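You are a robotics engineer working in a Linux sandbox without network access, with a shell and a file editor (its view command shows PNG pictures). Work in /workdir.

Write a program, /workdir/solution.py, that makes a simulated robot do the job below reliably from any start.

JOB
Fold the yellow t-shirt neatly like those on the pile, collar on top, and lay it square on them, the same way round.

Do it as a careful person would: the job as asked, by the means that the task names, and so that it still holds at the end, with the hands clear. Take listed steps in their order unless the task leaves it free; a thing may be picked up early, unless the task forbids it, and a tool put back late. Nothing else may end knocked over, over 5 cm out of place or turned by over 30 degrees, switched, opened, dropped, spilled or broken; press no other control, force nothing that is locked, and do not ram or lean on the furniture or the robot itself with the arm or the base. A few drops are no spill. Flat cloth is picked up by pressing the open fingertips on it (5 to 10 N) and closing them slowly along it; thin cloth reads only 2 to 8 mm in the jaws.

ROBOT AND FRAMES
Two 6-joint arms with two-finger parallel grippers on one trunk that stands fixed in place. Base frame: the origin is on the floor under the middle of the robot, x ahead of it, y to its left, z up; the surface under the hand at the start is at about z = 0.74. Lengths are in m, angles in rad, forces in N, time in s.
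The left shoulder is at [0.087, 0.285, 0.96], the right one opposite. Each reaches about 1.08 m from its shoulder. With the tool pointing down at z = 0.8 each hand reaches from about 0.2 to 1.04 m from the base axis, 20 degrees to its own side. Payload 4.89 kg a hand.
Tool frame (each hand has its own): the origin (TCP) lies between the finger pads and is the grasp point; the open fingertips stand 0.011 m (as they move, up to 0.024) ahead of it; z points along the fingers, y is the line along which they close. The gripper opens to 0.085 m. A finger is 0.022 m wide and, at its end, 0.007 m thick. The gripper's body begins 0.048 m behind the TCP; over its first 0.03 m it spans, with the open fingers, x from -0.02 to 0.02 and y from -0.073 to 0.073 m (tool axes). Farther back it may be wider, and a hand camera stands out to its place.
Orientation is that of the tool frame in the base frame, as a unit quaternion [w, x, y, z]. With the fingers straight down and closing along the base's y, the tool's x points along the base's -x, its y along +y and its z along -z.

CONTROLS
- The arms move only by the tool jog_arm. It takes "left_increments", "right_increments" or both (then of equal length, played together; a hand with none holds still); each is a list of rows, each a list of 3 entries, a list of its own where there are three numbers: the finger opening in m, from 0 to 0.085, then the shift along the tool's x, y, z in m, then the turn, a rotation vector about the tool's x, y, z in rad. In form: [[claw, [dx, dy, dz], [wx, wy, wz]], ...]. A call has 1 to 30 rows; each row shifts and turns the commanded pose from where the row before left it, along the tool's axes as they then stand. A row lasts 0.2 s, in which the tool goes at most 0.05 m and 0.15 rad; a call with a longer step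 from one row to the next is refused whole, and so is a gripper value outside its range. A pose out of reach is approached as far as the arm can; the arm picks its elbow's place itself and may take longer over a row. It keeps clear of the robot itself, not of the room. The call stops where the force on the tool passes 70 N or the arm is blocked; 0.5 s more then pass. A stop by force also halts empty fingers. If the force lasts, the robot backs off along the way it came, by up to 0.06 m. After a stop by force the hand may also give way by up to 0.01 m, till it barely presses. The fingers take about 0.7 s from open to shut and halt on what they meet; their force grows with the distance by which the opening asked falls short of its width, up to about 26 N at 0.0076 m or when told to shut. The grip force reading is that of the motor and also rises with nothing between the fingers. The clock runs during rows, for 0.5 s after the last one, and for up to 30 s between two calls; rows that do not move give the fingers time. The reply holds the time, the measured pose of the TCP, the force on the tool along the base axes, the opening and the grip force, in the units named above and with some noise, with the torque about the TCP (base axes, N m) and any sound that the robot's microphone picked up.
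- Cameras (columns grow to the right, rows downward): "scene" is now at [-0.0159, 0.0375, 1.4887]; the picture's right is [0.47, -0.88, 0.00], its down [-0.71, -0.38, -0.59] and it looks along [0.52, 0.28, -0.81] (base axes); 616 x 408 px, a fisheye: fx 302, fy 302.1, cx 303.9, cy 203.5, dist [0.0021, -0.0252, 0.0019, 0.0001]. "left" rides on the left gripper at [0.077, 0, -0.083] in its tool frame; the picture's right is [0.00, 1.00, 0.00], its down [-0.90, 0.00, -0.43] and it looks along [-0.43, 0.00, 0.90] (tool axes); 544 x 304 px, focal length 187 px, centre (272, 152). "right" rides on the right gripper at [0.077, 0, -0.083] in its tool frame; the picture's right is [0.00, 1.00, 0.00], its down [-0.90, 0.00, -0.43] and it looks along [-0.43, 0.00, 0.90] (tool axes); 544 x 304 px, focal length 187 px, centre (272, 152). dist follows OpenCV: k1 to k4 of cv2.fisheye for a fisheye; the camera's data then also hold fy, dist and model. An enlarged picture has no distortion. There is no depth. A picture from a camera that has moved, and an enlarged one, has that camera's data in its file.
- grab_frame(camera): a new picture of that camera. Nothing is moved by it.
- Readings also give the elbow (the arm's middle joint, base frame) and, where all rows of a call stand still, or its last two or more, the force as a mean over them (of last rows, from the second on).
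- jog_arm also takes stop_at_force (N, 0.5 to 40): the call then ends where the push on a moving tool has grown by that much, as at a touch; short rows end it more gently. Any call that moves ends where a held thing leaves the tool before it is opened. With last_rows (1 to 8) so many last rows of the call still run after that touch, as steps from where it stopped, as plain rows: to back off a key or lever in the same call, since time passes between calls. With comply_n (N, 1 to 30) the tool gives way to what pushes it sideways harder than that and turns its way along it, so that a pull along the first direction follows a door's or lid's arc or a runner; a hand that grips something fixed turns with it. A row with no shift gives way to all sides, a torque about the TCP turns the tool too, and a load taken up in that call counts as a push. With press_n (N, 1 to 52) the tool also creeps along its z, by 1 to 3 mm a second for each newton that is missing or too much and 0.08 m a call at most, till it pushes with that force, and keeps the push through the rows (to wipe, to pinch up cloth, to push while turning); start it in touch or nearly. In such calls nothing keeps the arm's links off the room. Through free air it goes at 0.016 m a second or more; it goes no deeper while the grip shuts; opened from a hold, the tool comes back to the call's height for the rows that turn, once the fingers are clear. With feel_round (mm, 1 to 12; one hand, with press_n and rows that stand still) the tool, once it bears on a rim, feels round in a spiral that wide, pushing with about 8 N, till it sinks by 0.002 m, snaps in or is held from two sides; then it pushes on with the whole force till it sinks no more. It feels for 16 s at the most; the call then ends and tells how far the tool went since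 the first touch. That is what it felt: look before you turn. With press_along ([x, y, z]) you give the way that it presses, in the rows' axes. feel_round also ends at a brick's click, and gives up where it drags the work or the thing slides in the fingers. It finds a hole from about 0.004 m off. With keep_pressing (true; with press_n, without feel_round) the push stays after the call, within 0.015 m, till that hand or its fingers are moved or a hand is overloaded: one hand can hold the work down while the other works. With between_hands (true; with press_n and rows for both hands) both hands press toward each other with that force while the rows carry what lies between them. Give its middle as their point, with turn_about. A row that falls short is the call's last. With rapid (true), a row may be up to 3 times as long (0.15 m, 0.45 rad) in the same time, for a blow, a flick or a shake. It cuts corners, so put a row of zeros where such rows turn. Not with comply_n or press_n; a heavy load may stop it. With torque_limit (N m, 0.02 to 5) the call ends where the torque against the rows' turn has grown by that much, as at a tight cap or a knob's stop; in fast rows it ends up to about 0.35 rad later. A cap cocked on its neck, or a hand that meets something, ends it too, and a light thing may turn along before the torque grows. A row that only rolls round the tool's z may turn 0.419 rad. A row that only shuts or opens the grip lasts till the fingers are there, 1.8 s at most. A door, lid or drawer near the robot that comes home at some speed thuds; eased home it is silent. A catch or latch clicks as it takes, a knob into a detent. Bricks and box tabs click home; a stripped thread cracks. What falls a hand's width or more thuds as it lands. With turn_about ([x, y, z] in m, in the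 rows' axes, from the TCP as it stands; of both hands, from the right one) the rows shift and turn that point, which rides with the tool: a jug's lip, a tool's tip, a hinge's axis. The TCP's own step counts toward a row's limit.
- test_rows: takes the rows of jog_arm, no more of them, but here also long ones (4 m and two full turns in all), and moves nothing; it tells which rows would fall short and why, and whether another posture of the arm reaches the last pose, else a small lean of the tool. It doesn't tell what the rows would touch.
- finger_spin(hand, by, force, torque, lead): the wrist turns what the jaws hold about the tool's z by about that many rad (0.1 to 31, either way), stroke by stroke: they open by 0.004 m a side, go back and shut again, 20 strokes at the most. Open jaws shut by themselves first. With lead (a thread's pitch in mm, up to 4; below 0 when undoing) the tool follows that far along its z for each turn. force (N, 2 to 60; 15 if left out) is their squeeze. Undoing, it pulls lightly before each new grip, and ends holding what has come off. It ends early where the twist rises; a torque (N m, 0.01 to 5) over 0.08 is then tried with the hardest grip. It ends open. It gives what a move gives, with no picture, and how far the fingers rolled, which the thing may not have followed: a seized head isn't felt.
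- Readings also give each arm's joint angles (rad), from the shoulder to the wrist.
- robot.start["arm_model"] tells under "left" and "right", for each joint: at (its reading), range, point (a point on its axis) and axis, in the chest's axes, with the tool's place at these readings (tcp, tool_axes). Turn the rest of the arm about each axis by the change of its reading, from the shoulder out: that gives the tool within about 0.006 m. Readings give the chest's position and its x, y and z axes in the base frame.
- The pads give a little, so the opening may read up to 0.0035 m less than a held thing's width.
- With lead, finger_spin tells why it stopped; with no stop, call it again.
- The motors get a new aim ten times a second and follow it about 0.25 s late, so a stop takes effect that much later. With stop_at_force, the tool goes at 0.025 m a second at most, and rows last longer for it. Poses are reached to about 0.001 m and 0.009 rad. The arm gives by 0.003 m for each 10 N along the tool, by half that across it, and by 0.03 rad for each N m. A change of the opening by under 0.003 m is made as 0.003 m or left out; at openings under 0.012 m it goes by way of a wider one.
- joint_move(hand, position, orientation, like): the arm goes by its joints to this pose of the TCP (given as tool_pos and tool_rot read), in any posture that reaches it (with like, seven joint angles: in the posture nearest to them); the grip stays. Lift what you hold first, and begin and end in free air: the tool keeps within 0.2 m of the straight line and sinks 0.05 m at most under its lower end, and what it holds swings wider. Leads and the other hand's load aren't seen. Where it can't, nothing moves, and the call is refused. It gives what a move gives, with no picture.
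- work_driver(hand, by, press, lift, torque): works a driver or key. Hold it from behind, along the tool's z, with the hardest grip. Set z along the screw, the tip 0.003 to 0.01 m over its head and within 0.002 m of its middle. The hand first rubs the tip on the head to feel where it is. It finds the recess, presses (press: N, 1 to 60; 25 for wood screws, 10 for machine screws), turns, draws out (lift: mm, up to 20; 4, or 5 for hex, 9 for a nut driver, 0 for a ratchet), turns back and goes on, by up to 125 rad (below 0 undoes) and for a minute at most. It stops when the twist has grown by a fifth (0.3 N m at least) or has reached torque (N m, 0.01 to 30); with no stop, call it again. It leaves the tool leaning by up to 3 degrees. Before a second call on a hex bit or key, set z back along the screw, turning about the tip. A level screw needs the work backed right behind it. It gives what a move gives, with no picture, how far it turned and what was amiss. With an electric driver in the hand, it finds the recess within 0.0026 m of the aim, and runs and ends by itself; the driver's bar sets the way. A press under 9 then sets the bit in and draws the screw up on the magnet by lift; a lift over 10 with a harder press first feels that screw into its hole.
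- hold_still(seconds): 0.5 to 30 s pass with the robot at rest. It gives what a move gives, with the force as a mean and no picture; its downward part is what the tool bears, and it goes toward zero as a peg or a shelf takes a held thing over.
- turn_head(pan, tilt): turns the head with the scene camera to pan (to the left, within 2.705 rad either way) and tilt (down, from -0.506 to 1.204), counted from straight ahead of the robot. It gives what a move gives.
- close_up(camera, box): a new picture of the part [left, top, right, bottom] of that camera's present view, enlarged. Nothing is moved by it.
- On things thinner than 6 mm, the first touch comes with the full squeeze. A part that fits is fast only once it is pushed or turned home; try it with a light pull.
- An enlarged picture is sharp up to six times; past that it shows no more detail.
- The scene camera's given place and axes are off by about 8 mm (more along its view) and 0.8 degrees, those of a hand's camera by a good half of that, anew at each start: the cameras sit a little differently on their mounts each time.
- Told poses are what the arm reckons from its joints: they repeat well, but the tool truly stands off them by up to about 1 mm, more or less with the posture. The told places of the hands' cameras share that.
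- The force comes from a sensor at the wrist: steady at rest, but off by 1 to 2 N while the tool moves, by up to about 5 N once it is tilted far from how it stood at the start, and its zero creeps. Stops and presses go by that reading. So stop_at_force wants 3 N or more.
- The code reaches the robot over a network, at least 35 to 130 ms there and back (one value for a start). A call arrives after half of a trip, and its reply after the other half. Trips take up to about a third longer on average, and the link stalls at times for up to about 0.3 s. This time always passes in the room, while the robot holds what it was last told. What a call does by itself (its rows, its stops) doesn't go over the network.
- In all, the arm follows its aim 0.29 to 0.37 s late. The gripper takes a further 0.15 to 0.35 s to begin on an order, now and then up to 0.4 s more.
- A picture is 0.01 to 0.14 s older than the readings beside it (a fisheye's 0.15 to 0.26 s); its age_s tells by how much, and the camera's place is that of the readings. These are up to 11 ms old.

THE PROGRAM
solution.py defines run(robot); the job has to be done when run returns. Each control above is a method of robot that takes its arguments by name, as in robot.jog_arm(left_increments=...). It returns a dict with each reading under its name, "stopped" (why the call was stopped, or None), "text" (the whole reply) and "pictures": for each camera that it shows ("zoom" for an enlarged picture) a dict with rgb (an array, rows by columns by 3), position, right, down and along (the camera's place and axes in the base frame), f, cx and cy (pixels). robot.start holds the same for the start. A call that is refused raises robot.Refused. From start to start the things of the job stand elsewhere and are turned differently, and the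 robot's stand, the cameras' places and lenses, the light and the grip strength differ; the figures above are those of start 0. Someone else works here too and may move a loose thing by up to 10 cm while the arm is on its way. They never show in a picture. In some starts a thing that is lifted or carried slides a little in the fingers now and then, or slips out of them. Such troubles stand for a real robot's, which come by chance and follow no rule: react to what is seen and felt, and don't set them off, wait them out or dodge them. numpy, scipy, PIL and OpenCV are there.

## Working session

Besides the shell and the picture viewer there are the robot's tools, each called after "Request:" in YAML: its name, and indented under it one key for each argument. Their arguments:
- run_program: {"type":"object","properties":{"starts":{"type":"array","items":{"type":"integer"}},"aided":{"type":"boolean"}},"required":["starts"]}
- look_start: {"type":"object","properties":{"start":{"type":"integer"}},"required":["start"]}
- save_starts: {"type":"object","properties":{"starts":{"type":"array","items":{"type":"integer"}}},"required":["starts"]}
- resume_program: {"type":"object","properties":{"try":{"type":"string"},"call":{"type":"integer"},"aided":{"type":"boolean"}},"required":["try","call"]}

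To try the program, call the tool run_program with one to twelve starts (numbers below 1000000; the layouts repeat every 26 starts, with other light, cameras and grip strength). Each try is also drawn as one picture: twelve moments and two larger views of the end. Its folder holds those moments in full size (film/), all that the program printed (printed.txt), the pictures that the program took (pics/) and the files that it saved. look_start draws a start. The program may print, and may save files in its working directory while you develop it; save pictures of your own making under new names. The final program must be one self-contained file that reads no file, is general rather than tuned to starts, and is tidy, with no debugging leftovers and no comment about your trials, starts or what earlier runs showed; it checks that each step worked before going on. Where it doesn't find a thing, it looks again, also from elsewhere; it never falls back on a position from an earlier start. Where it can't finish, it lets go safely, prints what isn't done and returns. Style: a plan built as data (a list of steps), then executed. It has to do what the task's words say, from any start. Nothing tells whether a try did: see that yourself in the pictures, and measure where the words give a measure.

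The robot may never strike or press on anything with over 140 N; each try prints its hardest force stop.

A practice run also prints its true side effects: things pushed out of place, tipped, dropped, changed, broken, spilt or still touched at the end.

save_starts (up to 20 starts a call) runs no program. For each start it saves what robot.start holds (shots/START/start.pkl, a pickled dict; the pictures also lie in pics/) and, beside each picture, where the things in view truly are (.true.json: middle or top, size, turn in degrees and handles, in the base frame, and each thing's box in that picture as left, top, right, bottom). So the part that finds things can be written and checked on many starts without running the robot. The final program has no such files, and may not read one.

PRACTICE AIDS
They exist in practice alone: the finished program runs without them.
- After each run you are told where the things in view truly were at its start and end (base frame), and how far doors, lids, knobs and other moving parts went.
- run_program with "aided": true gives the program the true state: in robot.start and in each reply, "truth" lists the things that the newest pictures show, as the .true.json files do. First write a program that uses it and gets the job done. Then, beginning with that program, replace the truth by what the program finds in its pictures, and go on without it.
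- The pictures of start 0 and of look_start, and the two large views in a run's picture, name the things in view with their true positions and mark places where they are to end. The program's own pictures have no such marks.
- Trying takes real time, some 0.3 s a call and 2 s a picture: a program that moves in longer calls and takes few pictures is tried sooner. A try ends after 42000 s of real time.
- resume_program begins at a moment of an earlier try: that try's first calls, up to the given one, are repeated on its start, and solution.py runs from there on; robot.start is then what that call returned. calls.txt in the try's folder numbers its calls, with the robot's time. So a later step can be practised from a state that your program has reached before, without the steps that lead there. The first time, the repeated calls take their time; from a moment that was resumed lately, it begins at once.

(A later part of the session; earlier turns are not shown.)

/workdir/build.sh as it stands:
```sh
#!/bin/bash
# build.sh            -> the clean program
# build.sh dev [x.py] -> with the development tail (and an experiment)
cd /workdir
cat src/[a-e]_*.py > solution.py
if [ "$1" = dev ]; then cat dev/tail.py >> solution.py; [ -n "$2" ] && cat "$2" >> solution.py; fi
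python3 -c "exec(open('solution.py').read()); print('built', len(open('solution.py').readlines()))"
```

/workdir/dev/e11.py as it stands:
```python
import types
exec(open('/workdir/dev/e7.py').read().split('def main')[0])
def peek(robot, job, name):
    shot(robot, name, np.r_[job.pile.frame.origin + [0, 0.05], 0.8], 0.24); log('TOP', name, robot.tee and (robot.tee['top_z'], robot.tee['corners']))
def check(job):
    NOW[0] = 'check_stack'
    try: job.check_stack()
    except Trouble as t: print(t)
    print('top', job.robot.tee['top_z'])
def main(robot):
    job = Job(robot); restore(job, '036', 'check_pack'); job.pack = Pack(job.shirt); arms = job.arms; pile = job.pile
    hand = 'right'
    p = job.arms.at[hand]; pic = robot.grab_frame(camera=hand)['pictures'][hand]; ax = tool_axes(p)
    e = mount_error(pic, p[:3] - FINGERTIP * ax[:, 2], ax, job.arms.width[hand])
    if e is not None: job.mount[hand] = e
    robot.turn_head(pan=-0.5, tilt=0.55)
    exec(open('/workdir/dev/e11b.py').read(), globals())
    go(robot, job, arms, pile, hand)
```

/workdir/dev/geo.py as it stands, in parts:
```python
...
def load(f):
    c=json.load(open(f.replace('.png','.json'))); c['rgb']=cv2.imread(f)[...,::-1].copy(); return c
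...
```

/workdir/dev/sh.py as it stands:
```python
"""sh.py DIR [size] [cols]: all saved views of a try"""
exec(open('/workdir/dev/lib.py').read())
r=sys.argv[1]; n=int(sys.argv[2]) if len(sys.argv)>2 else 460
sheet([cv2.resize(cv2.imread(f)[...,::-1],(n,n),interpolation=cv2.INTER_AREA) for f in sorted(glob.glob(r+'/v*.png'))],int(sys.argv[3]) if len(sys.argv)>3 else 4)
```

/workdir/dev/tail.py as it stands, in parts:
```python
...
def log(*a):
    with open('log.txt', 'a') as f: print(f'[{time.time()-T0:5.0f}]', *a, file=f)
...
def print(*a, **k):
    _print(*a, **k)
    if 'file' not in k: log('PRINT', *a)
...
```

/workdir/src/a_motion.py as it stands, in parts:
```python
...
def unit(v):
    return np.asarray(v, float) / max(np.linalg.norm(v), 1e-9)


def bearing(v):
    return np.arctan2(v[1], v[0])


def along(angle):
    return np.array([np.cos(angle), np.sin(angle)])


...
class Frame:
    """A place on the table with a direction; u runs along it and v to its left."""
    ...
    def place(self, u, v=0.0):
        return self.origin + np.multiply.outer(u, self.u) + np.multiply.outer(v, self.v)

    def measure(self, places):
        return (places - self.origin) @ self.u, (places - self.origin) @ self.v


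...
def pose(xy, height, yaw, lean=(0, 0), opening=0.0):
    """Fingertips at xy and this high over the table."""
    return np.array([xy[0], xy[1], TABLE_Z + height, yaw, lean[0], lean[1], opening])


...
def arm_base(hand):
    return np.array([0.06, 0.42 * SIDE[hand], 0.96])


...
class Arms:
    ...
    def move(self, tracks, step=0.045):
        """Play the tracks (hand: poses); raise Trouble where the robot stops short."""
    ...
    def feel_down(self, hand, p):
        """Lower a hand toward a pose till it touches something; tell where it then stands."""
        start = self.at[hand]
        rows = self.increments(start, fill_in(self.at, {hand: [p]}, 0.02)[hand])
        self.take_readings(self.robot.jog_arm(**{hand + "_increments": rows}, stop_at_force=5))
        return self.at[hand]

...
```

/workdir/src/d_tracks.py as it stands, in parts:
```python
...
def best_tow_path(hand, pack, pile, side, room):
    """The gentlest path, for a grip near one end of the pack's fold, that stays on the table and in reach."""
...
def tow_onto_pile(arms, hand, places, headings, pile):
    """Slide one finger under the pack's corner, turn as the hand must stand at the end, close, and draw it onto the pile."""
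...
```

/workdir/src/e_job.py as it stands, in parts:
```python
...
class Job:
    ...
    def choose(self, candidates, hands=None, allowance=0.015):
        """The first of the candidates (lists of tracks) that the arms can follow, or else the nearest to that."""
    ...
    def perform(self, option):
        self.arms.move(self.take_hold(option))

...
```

View /workdir/dev/v.png

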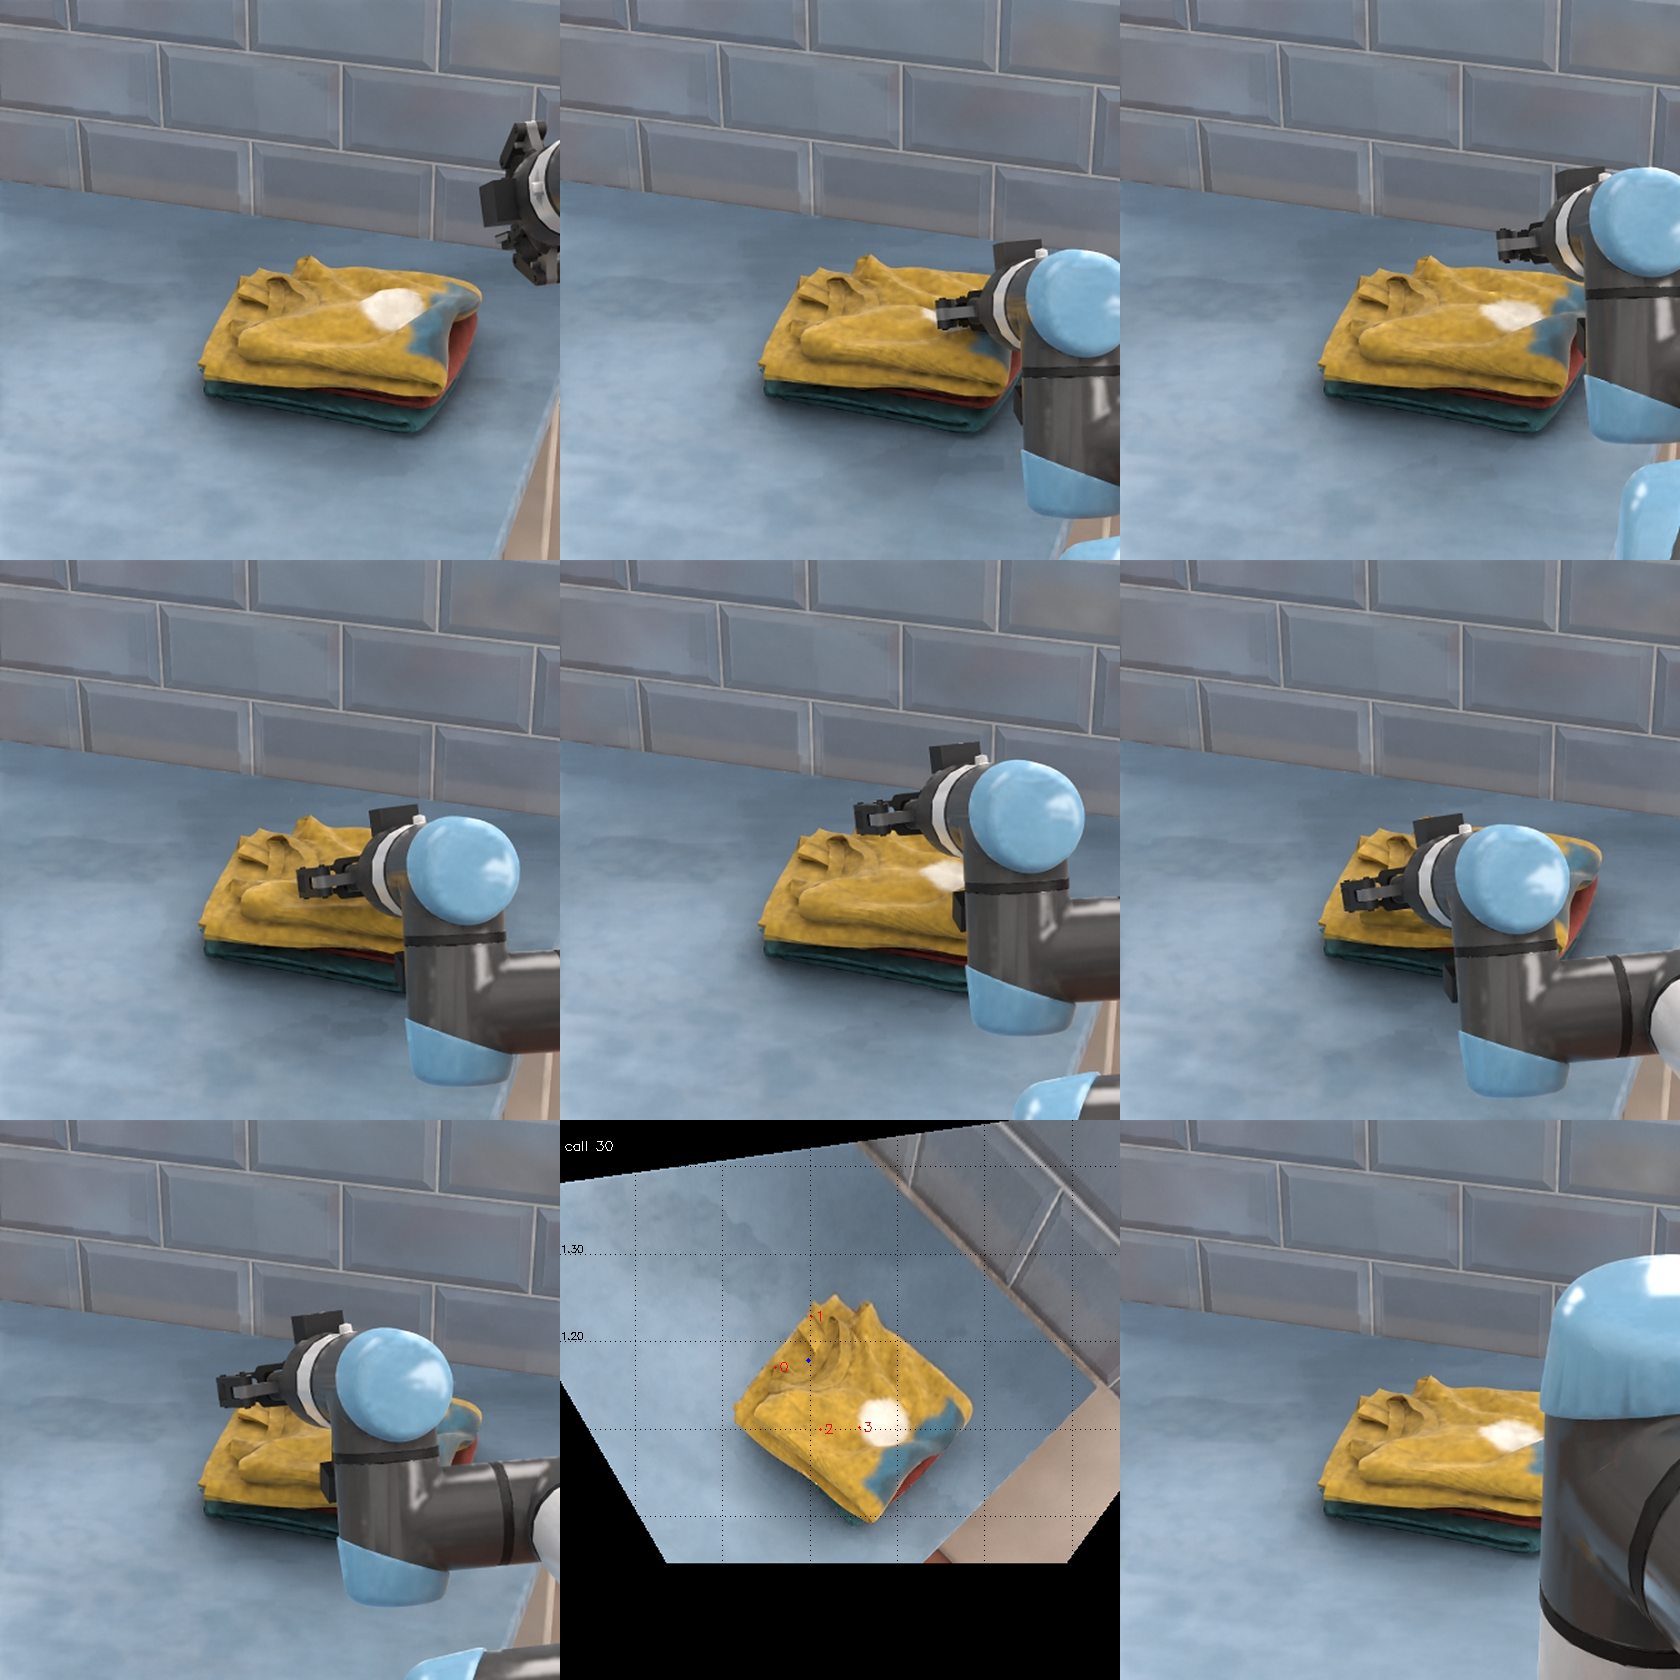

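```bash
cd /workdir; python3 - <<'EOF'
exec(open('/workdir/dev/lib.py').read())
fr=Frame([1.138,-0.65],along(np.radians(46)))
for c in ([[0.994, -0.672], [1.121, -0.786], [1.26, -0.631], [1.117, -0.51]],): print(np.transpose(fr.measure(np.array(c))))
import pickle
LAY=pickle.load(open('dev/layouts.pkl','rb'))
for run in sorted(glob.glob('runs/036_*')+glob.glob('runs/032_*')):
    n=int(run.split('start')[1])
    for f in sorted(glob.glob(run+'/look*check_stack*')):
        D=pickle.load(open(f,'rb')); c=np.array(D['tee']['corners']); fr=Frame(*LAY[n%26][:2]); q=np.transpose(fr.measure(c[:,:2])); q[:,1]*=-1 if fr.u[0]<0 else 1
        q=q[np.lexsort((np.sign(q[:,1]),np.sign(q[:,0])))]; print(n,(q*1000).round().astype(int).tolist(), 'pile err',np.round(fr.measure(D['pile'][0]),3),round(float(D['pile'][1]@fr.v),3))
EOF
```

```text
[[-0.116  0.088]
 [-0.11  -0.082]
 [ 0.098 -0.075]
 [ 0.086  0.112]]
52 [[-106, -94], [-96, 83], [125, -68], [121, 65]] pile err [-0.004  0.   ] 0.014
61 [[-97, -92], [-94, 91], [119, -88], [128, 80]] pile err [0.001 0.   ] -0.002
66 [[-102, -85], [-112, 87], [109, -73], [89, 106]] pile err [-0.002  0.002] 0.023
69 [[-99, -93], [-91, 86], [114, -92], [125, 77]] pile err [-0.003 -0.003] 0.014
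71 [[-101, -92], [-93, 81], [120, -84], [124, 83]] pile err [-0.004 -0.003] 0.046
78 [[-101, -89], [-89, 110], [109, -68], [120, 102]] pile err [-0.007  0.003] -0.002
79 [[-111, -93], [-104, 90], [103, -87], [108, 91]] pile err [-0.004  0.   ] 0.014
80 [[-109, -86], [-117, 81], [104, -73], [83, 112]] pile err [-0.001 -0.006] 0.04
82 [[-116, -87], [-114, 94], [95, -75], [108, 97]] pile err [-0.003 -0.001] 0.007
84 [[-113, -86], [-107, 102], [95, -86], [99, 103]] pile err [-0.003  0.001] 0.008
87 [[-113, -91], [-114, 87], [107, -71], [95, 99]] pile err [-0.005 -0.001] 0.026
90 [[-108, -89], [-117, 92], [111, -69], [94, 106]] pile err [-0.003  0.   ] 0.006
92 [[-99, -92], [-106, 95], [107, -89], [105, 98]] pile err [0.003 0.001] 0.013
94 [[-104, -81], [-108, 92], [116, -82], [95, 107]] pile err [-0.003  0.   ] 0.014
98 [[-100, -87], [-95, 93], [110, -80], [110, 91]] pile err [-0. -0.] 0.034
```

```bash
cd /workdir; cat > dev/e11b.py <<'EOF'
def go(robot, job, arms, pile, hand):
    side = np.sign(job.arms.wall.u @ job.pile.frame.v)
    path = best_tow_path(hand, job.pack, job.pile, side, job.room)
    job.perform(job.choose([tow_onto_pile(job.arms, hand, *path, job.pile)], [hand], 0.025)); peek(robot, job, 'tow')
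    for k in range(2):
        c = pile.frame.place(-0.085, -side * 0.06); out = unit(c - arm_base(hand)[:2]); way = -side * pile.frame.v
        P = lambda d, h: pose(c + d * way, pile.top + h, bearing(out), 0.7 * out, 0.02)
        if k == 0: arms.move({hand: [P(0, 0.14)]})
        arms.move({hand: [P(0, 0.035)]}); p = arms.feel_down(hand, P(0, 0.0)).copy(); log('TOUCH', p)
        q = p + np.r_[0.012 * way, np.zeros(5)]
        arms.move({hand: [q]}); peek(robot, job, 'press'); arms.move({hand: [q + 0.08 * np.eye(7)[2]]})
        arms.move({hand: [P(-0.22, 0.2)]}); peek(robot, job, 'up'); arms.move({hand: [P(0, 0.14)]})
    check(job)
EOF
./build.sh dev dev/e11.py
```

```text
built 1493
```

Request:
resume_program:
  try: "036_start80"
  call: 81
  aided: true

```text
start 80: the program ran to its end; ended at 241 s after 32 calls; force stops 0; side effects: none; picture: runs/039_start80/film.png
truly, at the start (base frame, m): yellow t-shirt middle [0.696, -0.197, 0.774], its own corners (two of the hem, then the upper outer ends) [[0.702, -0.233, 0.741], [0.667, -0.185, 0.741], [0.606, -0.153, 0.741], [0.763, -0.201, 0.741]], the middle of its top edge [0.675, -0.175, 0.803], 17% lying open
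truly, at the end (base frame, m): yellow t-shirt middle [1.114, -0.65, 0.793], its own corners (two of the hem, then the upper outer ends) [[1.169, -0.556, 0.796], [1.232, -0.593, 0.794], [1.097, -0.609, 0.798], [1.1, -0.652, 0.802]], the middle of its top edge [1.177, -0.595, 0.787], 28% lying open; folded teal t-shirt middle [1.142, -0.64, 0.75], turned -46.0 degrees
Offset [-0.005  0.024 -0.001  0.214  0.193  0.572  0.027]
top 0.816
```

```bash
cd /workdir; grep -E 'TOP|Error|#|TOUCH' runs/039_start80/log.txt | sed -E 's/l:\[[^]]*\] F\[[^]]*\] w[0-9.]* //' | cut -c1-200; python3 dev/sh.py runs/039_start80 460 3
```

```text
[   28]   #3 t=195.8 r:[ 0.604 -0.09   0.874] F[0.6, 0.7, 0.2] w0.0453 
[  116]   #5 t=200.7 r:[ 0.662 -0.08   0.778] F[0.2, -0.6, 1.7] w0.0059 
[  296]   #6 t=207.7 r:[ 1.092 -0.266  0.785] F[-0.1, 1.6, -2.0] w0.0059 
[  430]   #7 t=213.9 r:[ 1.043 -0.767  0.909] F[0.5, 0.3, -0.4] w0.0295 
[  438] TOP tow (0.824, [[0.995, -0.673, 0.793], [1.122, -0.784, 0.794], [1.261, -0.62, 0.781], [1.125, -0.506, 0.787]])
[  448]   #10 t=217.5 r:[ 1.025 -0.675  0.937] F[0.6, 0.0, 0.1] w0.0195 
[  460]   #11 t=218.9 r:[ 1.026 -0.674  0.832] F[0.5, 0.0, 0.9] w0.0195 
[  501]   #12 t=220.8 r:[ 1.026 -0.675  0.815] F[0.3, 0.6, 3.0] w0.0201 stopped in row 2 (right hand): the force on the tool changed by as much as was asked; the commanded pose now lies on the row's l
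[  501] TOUCH [ 1.041 -0.679  0.797 -0.258  0.679 -0.179  0.02 ]
[  526]   #13 t=221.8 r:[ 1.016 -0.667  0.815] F[1.7, -1.1, 2.3] w0.0195 
[  536] TOP press (0.816, [[0.989, -0.668, 0.79], [1.121, -0.783, 0.795], [1.261, -0.62, 0.781], [1.125, -0.506, 0.785]])
[  560]   #16 t=223.2 r:[ 1.016 -0.667  0.894] F[0.6, -0.3, -0.7] w0.0195 
[  565]   #17 t=225.2 r:[ 1.079 -0.782  0.987] F[0.6, 0.8, 0.1] w0.0195 
[  569] TOP up (0.816, [[0.989, -0.667, 0.792], [1.121, -0.783, 0.794], [1.261, -0.62, 0.781], [1.125, -0.506, 0.785]])
[  573]   #20 t=227.3 r:[ 1.025 -0.674  0.936] F[0.6, -0.2, 0.6] w0.0195 
[  579]   #21 t=228.7 r:[ 1.026 -0.674  0.832] F[0.3, 0.4, 0.9] w0.0195 
[  608]   #22 t=230.6 r:[ 1.025 -0.674  0.816] F[0.3, 0.4, 2.5] w0.0195 stopped in row 2 (right hand): the force on the tool changed by as much as was asked; the commanded pose now lies on the row's l
[  608] TOUCH [ 1.04  -0.679  0.797 -0.258  0.678 -0.183  0.02 ]
[  631]   #23 t=231.6 r:[ 1.017 -0.666  0.815] F[1.9, -0.8, 2.6] w0.0195 
[  638] TOP press (0.816, [[0.984, -0.661, 0.786], [1.118, -0.78, 0.788], [1.261, -0.621, 0.781], [1.126, -0.506, 0.783]])
[  658]   #26 t=233.1 r:[ 1.016 -0.667  0.894] F[0.2, 0.4, 0.0] w0.0195 
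[  663]   #27 t=236.0 r:[ 1.079 -0.781  0.987] F[0.5, 0.8, -0.4] w0.0195 
[  666] TOP up (0.816, [[0.985, -0.66, 0.79], [1.118, -0.781, 0.797], [1.261, -0.621, 0.781], [1.126, -0.506, 0.783]])
[  671]   #30 t=239.0 r:[ 1.026 -0.675  0.936] F[0.6, 0.2, 0.3] w0.0195 
[  674]   #31 t=240.8 r:[ 0.966 -0.617  1.106] F[0.4, 0.5, -0.3] w0.0853 
```

View /workdir/dev/v.png

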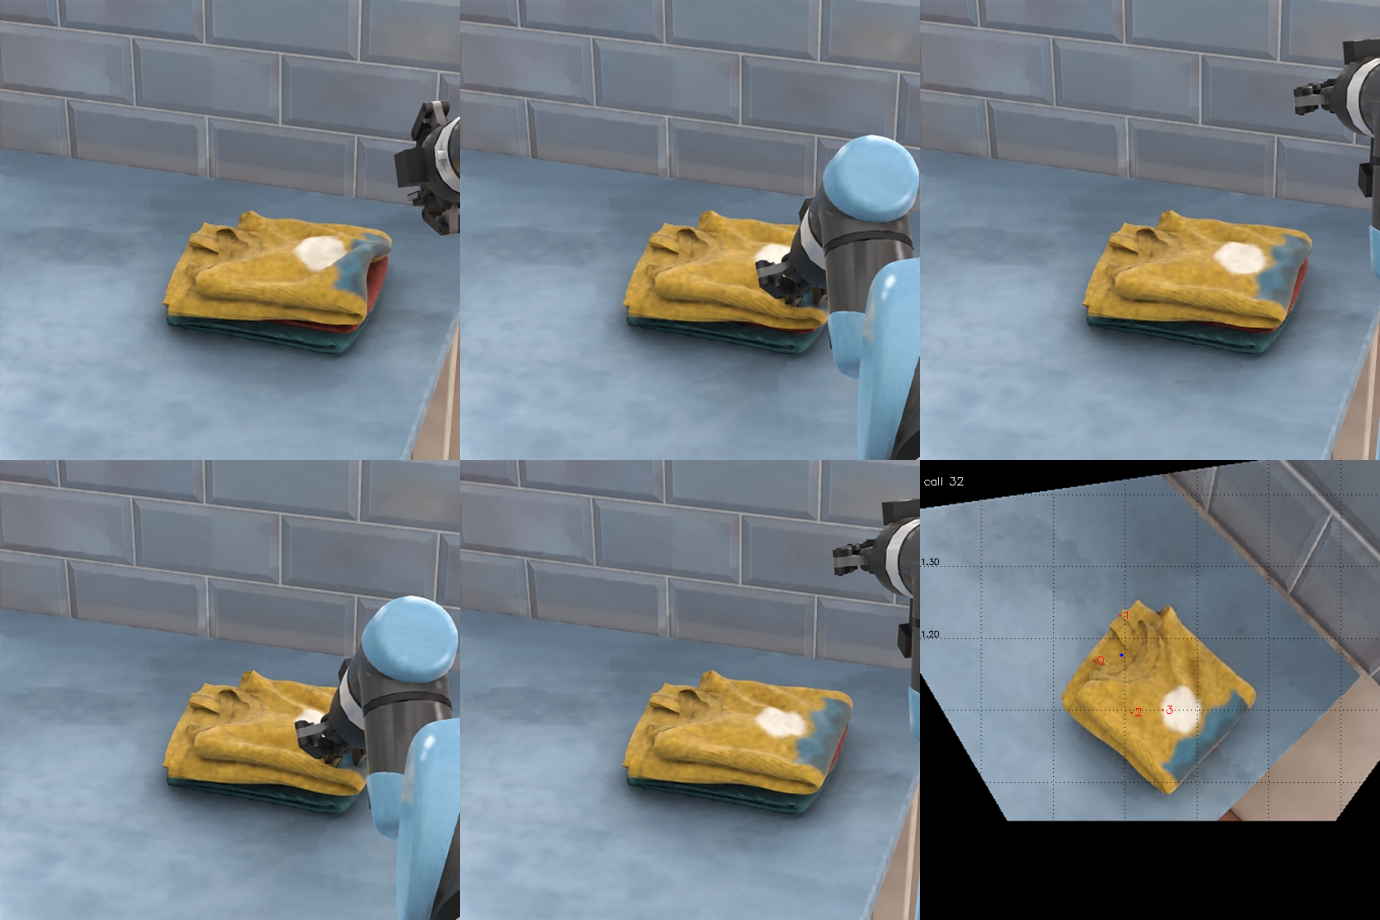

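```bash
cd /workdir; cat build.sh; wc -l src/*.py; cat src/a_motion.py
```

```text
#!/bin/bash
# build.sh            -> the clean program
# build.sh dev [x.py] -> with the development tail (and an experiment)
cd /workdir
cat src/[a-e]_*.py > solution.py
if [ "$1" = dev ]; then cat dev/tail.py >> solution.py; [ -n "$2" ] && cat "$2" >> solution.py; fi
python3 -c "exec(open('solution.py').read()); print('built', len(open('solution.py').readlines()))"
  318 src/a_motion.py
  157 src/b_vision.py
  274 src/c_shirt.py
  177 src/d_tracks.py
  463 src/e_job.py
 1389 total
import itertools
from collections import namedtuple

import cv2
import numpy as np
from scipy.ndimage import gaussian_filter, gaussian_filter1d, map_coordinates, maximum_filter, maximum_filter1d
from scipy.spatial.transform import Rotation

TABLE_Z = 0.74
UP = np.array([0.0, 0.0, 1.0])
SIDE = {"left": 1, "right": -1}


class Trouble(Exception):
    """A step did not work."""


class Missed(Trouble):
    """The fingers got no hold, so the shirt has not been moved by them."""


def unit(v):
    return np.asarray(v, float) / max(np.linalg.norm(v), 1e-9)


def bearing(v):
    return np.arctan2(v[1], v[0])


def along(angle):
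    return np.array([np.cos(angle), np.sin(angle)])


def left_of(v):
    return np.array([-v[1], v[0]])


def wrap(angle):
    return (angle + np.pi) % (2 * np.pi) - np.pi


class Frame:
    """A place on the table with a direction; u runs along it and v to its left."""

    def __init__(self, origin, direction):
        self.origin, self.u = np.asarray(origin, float), unit(direction)
        self.v = left_of(self.u)

    def place(self, u, v=0.0):
        return self.origin + np.multiply.outer(u, self.u) + np.multiply.outer(v, self.v)

    def measure(self, places):
        return (places - self.origin) @ self.u, (places - self.origin) @ self.v


# ---------------------------------------------------------------- the arms
# A pose is [x, y, z, yaw, lean x, lean y, opening]: the place of the fingertips, the turn
# about the vertical, and the horizontal vector (rad) toward which the fingers lean.

FINGERTIP = 0.024
UPPER_ARM, FOREARM, WRIST_OFFSET, WRIST_LINK, HAND_LENGTH = 0.425, 0.392, 0.134, 0.1, 0.266
STRETCH, FOLD = 0.805, 0.17
ROLL_LIMIT = 2.95
FINGERS_DOWN = np.diag([-1.0, 1.0, -1.0])


def pose(xy, height, yaw, lean=(0, 0), opening=0.0):
    """Fingertips at xy and this high over the table."""
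    return np.array([xy[0], xy[1], TABLE_Z + height, yaw, lean[0], lean[1], opening])


def jaw_yaw(closing):
    """The yaw at which the fingers close along this direction."""
    return bearing(closing) - np.pi / 2


def swing(lean):
    return Rotation.from_rotvec([lean[1], -lean[0], 0]).as_matrix()


def tool_axes(p):
    c, s = np.cos(p[3]), np.sin(p[3])
    return swing(p[4:6]) @ np.array([[c, -s, 0], [s, c, 0], [0, 0, 1]]) @ FINGERS_DOWN


def arm_base(hand):
    return np.array([0.06, 0.42 * SIDE[hand], 0.96])


class Posture:
    """How an arm stands, elbow up, when its hand is at a pose."""

    def __init__(self, hand, p):
        self.hand, self.p, self.axes = hand, p, tool_axes(p)
        fingers = self.axes[:, 2]
        self.wrist = p[:3] - HAND_LENGTH * fingers
        d = self.wrist - arm_base(hand)
        out = np.sqrt(max(d[0] ** 2 + d[1] ** 2 - WRIST_OFFSET ** 2, 1e-6))
        self.heading = bearing(d) + SIDE[hand] * np.arctan2(WRIST_OFFSET, out)
        self.ahead = np.append(along(self.heading), 0)
        self.across = np.append(left_of(self.ahead), 0)
        self.link = unit(np.cross(fingers, self.across))
        self.span = np.array([out, d[2]]) - WRIST_LINK * np.array([self.link @ self.ahead, self.link[2]])
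        self.stretch = np.hypot(*self.span)
        self.strain = max(0, self.stretch - STRETCH, FOLD - self.stretch)
        back = -self.axes[:, 0]
        roll = np.arctan2(np.cross(back, self.link) @ fingers, self.link @ back)
        self.roll = p[3] - self.heading + wrap(roll - p[3] + self.heading)

    def spheres(self):
        """The arm as rows of centre and radius; the last two rows are the fingers."""
        inward = -SIDE[self.hand] * self.across
        d = np.clip(self.stretch, 0.05, UPPER_ARM + FOREARM - 1e-4)
        rise = bearing(self.span) + np.arccos((UPPER_ARM ** 2 + d ** 2 - FOREARM ** 2) / (2 * UPPER_ARM * d))
        base = arm_base(self.hand)
        elbow = base + UPPER_ARM * (np.cos(rise) * self.ahead + np.sin(rise) * UP)
        knuckle = self.wrist - WRIST_LINK * self.link
        x, y, z = self.axes.T
        tip, half = self.p[:3], 0.036 + 0.2 * self.p[6]
        links = [(base + 0.138 * inward, elbow + 0.138 * inward, 0.085, 8),
                 (elbow + 0.02 * inward, elbow + 0.15 * inward, 0.08, 4),
                 (elbow, knuckle - 0.127 * inward, 0.04, 10),
                 (knuckle - 0.147 * inward, knuckle, 0.042, 5),
                 (knuckle, self.wrist + 0.01 * self.link, 0.042, 4),
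                 (self.wrist - 0.02 * z, tip - 0.125 * z, 0.042, 6),
                 (tip - 0.12 * z + 0.06 * x, tip - 0.115 * z + 0.085 * x, 0.03, 2),
                 (tip - 0.14 * z - 0.04 * x, tip - 0.12 * z - 0.04 * x, 0.02, 2),
                 (tip - 0.08 * z - half * y, tip - 0.08 * z + half * y, 0.02, 4),
                 (tip - 0.02 * z - self.p[6] / 2 * y, tip - 0.02 * z + self.p[6] / 2 * y, 0.013, 2)]
        return np.vstack([np.column_stack([np.linspace(a, b, n), np.full(n, r)]) for a, b, r, n in links])


def within_reach(hand, p):
    """The pose with the least added lean that lets the arm reach it, its fingertips not below the table."""
    outward = unit(p[:2] - arm_base(hand)[:2]) * (-1 if Posture(hand, p).stretch < FOLD else 1)
    best, least = p, np.inf
    for extra in np.arange(0, 1.25, 0.04):
        q = p.copy()
        q[4:6] += extra * outward
        strain = Posture(hand, q).strain
        if strain < least:
            best, least = q, strain
        if strain == 0:
            break
    best[2] = max(best[2], TABLE_Z + abs(tool_axes(best)[2, :2]) @ [0.008, 0.014])
    return best


def drawn_in(hand, p):
    """The pose itself, or where it lies beyond the outstretched arm, the farthest one on the way to it."""
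    beyond = max(0, Posture(hand, p).stretch - STRETCH - 0.005)
    return p - np.r_[beyond * unit(p[:2] - arm_base(hand)[:2]), np.zeros(5)]


def first_shut(track):
    return next(index for index, p in enumerate(track) if p[6] == 0)


def reached(hand, track):
    """The track brought within reach, and turned so that both fingertips touch alike where the hand must lean to pinch."""
    grip, turn = track[first_shut(track)], 0.0
    lean = within_reach(hand, grip)[4:6]
    if np.linalg.norm(lean - grip[4:6]) > 0.05 and np.linalg.norm(grip[4:6]) < 0.5:
        askew, allowed = wrap(2 * (bearing(lean) - grip[3])) / 2, np.arcsin(min(0.1 / np.linalg.norm(lean), 1))
        turn = askew - np.clip(askew, -allowed, allowed)
    return np.array([within_reach(hand, p) for p in track]) + np.eye(7)[3] * turn


def gap_between(a, b):
    return (np.linalg.norm(a[:, None, :3] - b[None, :, :3], axis=2) - a[:, None, 3] - b[None, :, 3]).min()


def fill_in(start, tracks, step):
    """Poses at even, short steps through the tracks (hand: poses), the hands keeping time."""
    rows = {hand: [start[hand]] for hand in tracks}
    for targets in zip(*tracks.values()):
        count = 1
        for hand, q in zip(tracks, targets):
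            p = rows[hand][-1]
            turn = Rotation.from_matrix(tool_axes(p).T @ tool_axes(q)).magnitude()
            turn = max(turn, abs(q[3] - p[3]))
            count = max(count, (np.linalg.norm(q[:3] - p[:3]) + FINGERTIP * turn) / step, turn / 0.125)
        for hand, q in zip(tracks, targets):
            between = np.linspace(rows[hand][-1], q, int(np.ceil(count)) + 1)[1:]
            between[:, 6] = q[6]
            rows[hand].extend(between)
    return {hand: poses[1:] for hand, poses in rows.items()}


class Arms:
    """Moves the hands through poses, clear of each other and of the room."""

    def __init__(self, robot):
        self.robot = robot
        self.wall = None  # a frame that points into it
        self.at = {}
        self.take_readings(robot.start)
        for hand in SIDE:
            self.at[hand][6] = min(self.width[hand], 0.085) if self.width[hand] > 0.015 else 0.0

    def take_readings(self, reply):
        self.reply = reply
        self.width = {hand: reply[hand + "_grip_width"] for hand in SIDE}
        for hand in SIDE:
            w, x, y, z = reply[hand + "_tool_rot"]
            axes = Rotation.from_quat([x, y, z, w]).as_matrix()
            lean = unit(axes[:2, 2]) * np.arccos(np.clip(-axes[2, 2], -1, 1))
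            yaw = bearing(-(swing(lean).T @ axes)[:, 0])
            opening = self.at[hand][6] if hand in self.at else 0.0
            p = np.r_[reply[hand + "_tool_pos"] + FINGERTIP * axes[:, 2], yaw, lean, opening]
            p[3] -= 2 * np.pi * np.round(Posture(hand, p).roll / (2 * np.pi))
            self.at[hand] = p

    def move(self, tracks, step=0.045):
        """Play the tracks (hand: poses); raise Trouble where the robot stops short."""
        tracks = {hand: [within_reach(hand, p) for p in poses] for hand, poses in tracks.items()}
        rows = {hand: [drawn_in(hand, p) for p in poses] for hand, poses in fill_in(self.at, tracks, step).items()}
        steps = {hand: self.increments(self.at[hand], poses) for hand, poses in rows.items()}
        for first in range(0, len(next(iter(rows.values()))), 30):
            part = {hand: poses[first:first + 30] for hand, poses in rows.items()}
            reply = self.robot.jog_arm(**{hand + "_increments": steps[hand][first:first + 30] for hand in part})
            for hand, poses in part.items():
                self.at[hand][6] = poses[-1][6]
            self.take_readings(reply)
            if reply["stopped"]:
                raise Trouble(f"the move was stopped: {reply['stopped']}")
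            for hand, poses in part.items():
                idle = poses[-1][6] > 0 and poses[-1][2] > TABLE_Z + 0.1
                if np.linalg.norm(self.at[hand][:3] - poses[-1][:3]) > (0.06 if idle else 0.015):
                    raise Trouble(f"the {hand} hand fell short")
                if abs(reply[hand + "_wrist_force"][2]) > 3:
                    self.at[hand] = poses[-1].copy()  # in touch the arm gives, but its aim stays

    def feel_down(self, hand, p):
        """Lower a hand toward a pose till it touches something; tell where it then stands."""
        start = self.at[hand]
        rows = self.increments(start, fill_in(self.at, {hand: [p]}, 0.02)[hand])
        self.take_readings(self.robot.jog_arm(**{hand + "_increments": rows}, stop_at_force=5))
        return self.at[hand]

    @staticmethod
    def increments(start, poses):
        rows = []
        for p, q in zip([start] + poses, poses):
            a, b = tool_axes(p), tool_axes(q)
            shift = a.T @ (q[:3] - FINGERTIP * b[:, 2] - p[:3] + FINGERTIP * a[:, 2])
            rows.append([float(q[6]), shift.tolist(), Rotation.from_matrix(a.T @ b).as_rotvec().tolist()])
        return rows

    def fault(self, poses):
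        """How far (m, roughly) these poses of both hands are from being safe and reachable."""
        postures = [Posture(hand, p) for hand, p in poses.items()]
        bodies = [posture.spheres() for posture in postures]
        total = max(0, 0.03 - gap_between(*bodies))
        for posture, body in zip(postures, bodies):
            total += posture.strain + 0.1 * max(0, abs(posture.roll) - ROLL_LIMIT)
            total += self.intrusion(body)
        return total

    def intrusion(self, body, margin=0.0):
        """How far an arm's spheres sink into the table, or come nearer to the wall than the margin."""
        depth = max(0, TABLE_Z + 0.003 - (body[:-2, 2] - body[:-2, 3]).min())
        if self.wall is not None:
            depth += max(0, (self.wall.measure(body[12:, :2])[0] + body[12:, 3]).max() + margin)
        return depth

    def rest_pose(self, hand):
        return pose([0.36, 0.31 * SIDE[hand]], 0.26, 0.0, opening=self.at[hand][6])

    def assign(self, tracks, hands=None):
        """Choose for each track the hand and the way round that suit it best."""
        choices = []
        for chosen in [hands] if hands else itertools.permutations(SIDE, len(tracks)):
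            variants = []
            for hand, track in zip(chosen, tracks):
                poses = reached(hand, track)
                rolls = [Posture(hand, p).roll for p in poses]
                turns = (max(rolls) + min(rolls)) / 2 / np.pi
                variants.append([poses - np.eye(7)[3] * np.pi * k for k in (np.floor(turns), np.floor(turns) + 1)])
            for option in itertools.product(*variants):
                option = dict(zip(chosen, option))
                resting = {hand: self.rest_pose(hand) for hand in SIDE}
                fault = max(self.fault({**resting, **dict(zip(option, poses))}) for poses in zip(*option.values()))
                effort = sum(np.linalg.norm(poses[:, 4:6], axis=1).mean()
                             + 0.1 * abs(Posture(hand, poses[0]).roll)
                             + np.linalg.norm(poses[:, :2] - arm_base(hand)[:2], axis=1).mean()
                             for hand, poses in option.items())
                choices.append((100 * fault + effort, fault, option))
        _, fault, option = min(choices, key=lambda choice: choice[0])
        return option, fault

    def travel(self, goals, staying=()):
        """Go through free air to the goals; a hand without one goes to rest, unless it is staying."""
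        rest = {hand: self.rest_pose(hand) for hand in SIDE if hand not in staying}
        goals = {hand: within_reach(hand, p) for hand, p in {**rest, **goals}.items()}
        singly = [[{hand: goals[hand]} for hand in order] for order in itertools.permutations(goals)]
        routes = [[goals]] + singly
        routes += [[{hand: rest[hand]}] + route for hand in rest for route in routes]
        routes += [[{hand: rest[hand]} for hand in order] + route
                   for order in itertools.permutations(rest) for route in [[goals]] + singly]
        best, least = None, np.inf
        for route in routes:
            now, fault = dict(self.at), 0
            for leg in route:
                rows = fill_in(now, {hand: [p] for hand, p in leg.items()}, 0.045)
                for poses in zip(*rows.values()):
                    now.update(zip(rows, poses))
                    fault = max(fault, self.fault(now))
            if fault < least - 0.002:
                best, least = route, fault
            if least < 0.004:
                break
        if least > 0.025:
            raise Trouble("no clear way for the arms")
        for leg in best:
            leg = {hand: [p] for hand, p in leg.items() if np.abs(p - self.at[hand]).max() > 0.012}
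            if leg:
                self.move(leg)
```

```bash
cd /workdir; cat src/b_vision.py
```

```text
# ---------------------------------------------------------------- pictures

SPACING = 0.002


def project(picture, points):
    """Column and row at which a picture shows these points."""
    x, y, z = np.moveaxis((points - picture["position"]) @ camera_axes(picture).T, -1, 0)
    if picture.get("model") == "fisheye":
        radius = np.hypot(x, y) + 1e-9
        angle = np.minimum(np.arctan2(radius, z), 1.5)
        scale = angle * np.polyval([*picture["dist"][::-1], 1], angle ** 2) / radius
    else:
        scale = 1 / np.maximum(z, 1e-3)
    return picture["cx"] + picture["f"] * scale * x, picture["cy"] + picture.get("fy", picture["f"]) * scale * y


def camera_axes(picture):
    return np.array([picture[axis] for axis in ("right", "down", "along")])


def mount_error(picture, tcp, axes, opening):
    """How far a hand's camera is from its told place, along its own axes, by where it sees the dark finger pads."""
    shade = np.log(cv2.GaussianBlur(picture["rgb"].astype(np.float32).sum(2), (0, 0), 0.6) + 30)
    rim = np.vstack([[[0.008 * s, 0.011, 0, 1], [-0.011, 0.011 * s - 0.004, -1, 0]]
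                     for s in np.linspace(-1, 1, 7)])  # x and z on a pad's rim, and the way out of it

    def shade_at(margin, shifts):
        pads = [np.insert(rim[:, :2] + margin * rim[:, 2:], 1, side * opening / 2, axis=1) for side in (1, -1)]
        points = tcp + np.vstack(pads) @ axes.T - (shifts @ camera_axes(picture))[:, None]
        return map_coordinates(shade, project(picture, points)[::-1], order=1)

    best = np.zeros(3)
    for step, count, margin, least in ((0.002, 12, 0.003, 0.55), (0.0004, 10, 0.001, 0.3)):
        shifts = best + step * np.array(list(itertools.product(range(-count, count + 1), repeat=3)))
        contrast = np.tanh(shade_at(margin, shifts) - shade_at(-margin, shifts)).mean(1)
        if contrast.max() < least:
            return None
        best = shifts[np.argmax(contrast)]
    return best


def grown(mask, cells):
    """The mask grown by so many cells, or shrunk by a negative number."""
    if cells < 0:
        return ~grown(~mask, -cells)
    return cv2.distanceTransform((~mask).astype(np.uint8), cv2.DIST_L2, cv2.DIST_MASK_PRECISE) <= cells


def border(mask):
    """The outer border of the mask's largest patch, anticlockwise, as columns and rows."""
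    contours, _ = cv2.findContours(mask.astype(np.uint8), cv2.RETR_EXTERNAL, cv2.CHAIN_APPROX_NONE)
    if not contours:
        return np.zeros((0, 2), np.int32)
    return max(contours, key=cv2.contourArea)[::-1, 0]


def largest_patch(mask, convex=False):
    """The mask's largest patch with its holes filled."""
    patch, cells = np.zeros(mask.shape, np.uint8), border(mask)
    if len(cells):
        cv2.fillPoly(patch, [cv2.convexHull(cells.copy()) if convex else cells.copy()], 1)
    return patch > 0


class Map:
    """Pictures redrawn as one view from straight above; columns run along x and rows along y."""

    def __init__(self, pictures, centre, half, height=0.004, cell=0.0015):
        self.pictures, self.height, self.cell = pictures, height, cell
        self.corner = np.asarray(centre, float) - half
        ticks = np.arange(0, 2 * half, cell)
        self.xy = self.corner + np.dstack(np.meshgrid(ticks, ticks))
        points = np.dstack([self.xy, np.full(self.xy.shape[:2], TABLE_Z + height)])
        total, weights = np.zeros(points.shape, np.float32), np.zeros(points.shape[:2], np.float32)
        for picture in pictures:
            column, row = (a.astype(np.float32) for a in project(picture, points))
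            rows, columns = picture["rgb"].shape[:2]
            margin = np.minimum(np.minimum(column, columns - 1 - column), np.minimum(row, rows - 1 - row))
            weight = (np.maximum(margin, 0) / 100) ** 4
            total += weight[..., None] * cv2.remap(picture["rgb"], column, row, cv2.INTER_CUBIC)
            weights += weight
        self.seen = weights > 0
        self.rgb = total / np.maximum(weights, 1e-20)[..., None]
        red, green, blue = np.moveaxis(cv2.GaussianBlur(self.rgb, (0, 0), 0.7), 2, 0)
        self.yellow = (green - blue > 0.28 * green + 2) & (green > 0.62 * red)
        self.red = (red > 1.5 * green + 5) & (red > 1.4 * blue)
        blueness = (blue + 1) / (abs(red) + 1)
        blueness /= np.percentile(blueness[self.seen], 92).clip(1.0, 1.6) if self.seen.any() else 1  # the table's is 1
        self.blue = (blueness > 0.84) & (blue > 50)
        self.pale = ~self.yellow & (blueness > 0.55) & (blueness < 0.84) & (red > 90)

    def at(self, layer, xy):
        """What a layer holds at these places; beyond the map, what it holds at its rim."""
        cells = np.round((np.asarray(xy) - self.corner) / self.cell).astype(int).clip(0, len(layer) - 1)
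        return layer[cells[..., 1], cells[..., 0]]

    def grown(self, mask, distance):
        return grown(mask, distance / self.cell)

    def area(self, mask):
        return mask.sum() * self.cell ** 2

    def seams(self, cloth):
        """Thin dark lines on the cloth, from 0 (none) to 1 (plain)."""
        shade = np.log(np.maximum(self.rgb[..., 0] + self.rgb[..., 1], 0) + 5)
        xx, yy, xy = (gaussian_filter(shade, 0.0016 / self.cell, order) for order in ((0, 2), (2, 0), (1, 1)))
        valley = (xx + yy) / 2 + np.hypot((xx - yy) / 2, xy)
        inner = self.grown(cloth, -0.004)
        grain = np.median(abs(xx - yy)[inner]) if inner.any() else 1.0
        return maximum_filter(np.clip((valley / grain - 2.5) / 2.5, 0, 1) * inner, 3)

    def outline(self, mask):
        """The border of a patch as evenly spaced places, anticlockwise."""
        places = gaussian_filter1d(self.corner + self.cell * border(mask), 1.0, axis=0, mode="wrap")
        places = np.vstack([places, places[:1]])
        run = np.r_[0, np.cumsum(np.linalg.norm(np.diff(places, axis=0), axis=1))]
        return np.column_stack([np.interp(np.arange(0, run[-1], SPACING), run, c) for c in places.T])


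class Room:
    """The table top, the heap and the pile, from a wide view."""

    def __init__(self, pictures):
        self.map = view = Map(pictures, [0.8, 0.0], 1.2, height=0.0, cell=0.005)
        blue = view.grown(view.grown(view.blue & (view.xy[..., 0] > 0.15), -0.02), 0.02)
        labels = cv2.connectedComponents(blue.astype(np.uint8))[1]
        ahead = blue & (np.linalg.norm(view.xy - [0.7, 0], axis=2) < 0.5)
        top = largest_patch(blue & (labels == np.argmax(np.bincount(labels[ahead], minlength=1))))
        self.table = largest_patch(view.grown(view.grown(top, 0.25), -0.25)) & largest_patch(top, convex=True)
        inside = view.grown(self.table, -0.015)
        shirt, pile = (largest_patch(view.grown(view.grown(mask & inside, -0.01), 0.01))
                       for mask in (view.yellow, view.red))
        self.shirt, self.pile = (self.place_of(mask, least) for mask, least in ((shirt, 0.006), (pile, 0.02)))
        self.inset = np.subtract(*(cv2.distanceTransform(mask.astype(np.uint8), cv2.DIST_L2, 5)
                                   for mask in (self.table, ~self.table))) * view.cell

    def place_of(self, mask, least_area, height=0.04):
        if self.map.area(mask) < least_area:
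            return None
        eye = np.array(self.map.pictures[0]["position"])
        return eye[:2] + (self.map.xy[mask].mean(0) - eye[:2]) * (1 - height / (eye[2] - TABLE_Z))

    def margin(self, places):
        """How far each place lies inside the table's edge."""
        return self.map.at(self.inset, places)

    def place_for(self, shape, direction):
        """The nearest place with room for a shape (its corners on one side) that points in this direction."""
        corners = Frame([0, 0], direction).place(*np.transpose([(u, side * v) for u, v in shape for side in (1, -1)]))
        middles = np.dstack(np.meshgrid(np.arange(0.58, 0.9, 0.01), np.arange(-0.3, 0.3, 0.01))).reshape(-1, 2)
        rim = middles[:, None] + corners
        room = np.minimum(self.margin(rim), np.linalg.norm(rim - self.pile, axis=-1) - 0.19).min(1)
        middle = middles[np.argmin(20 * np.maximum(0.035 - room, 0) + middles[:, 0] + 0.3 * abs(middles[:, 1]))]
        return Frame(middle, direction)
```

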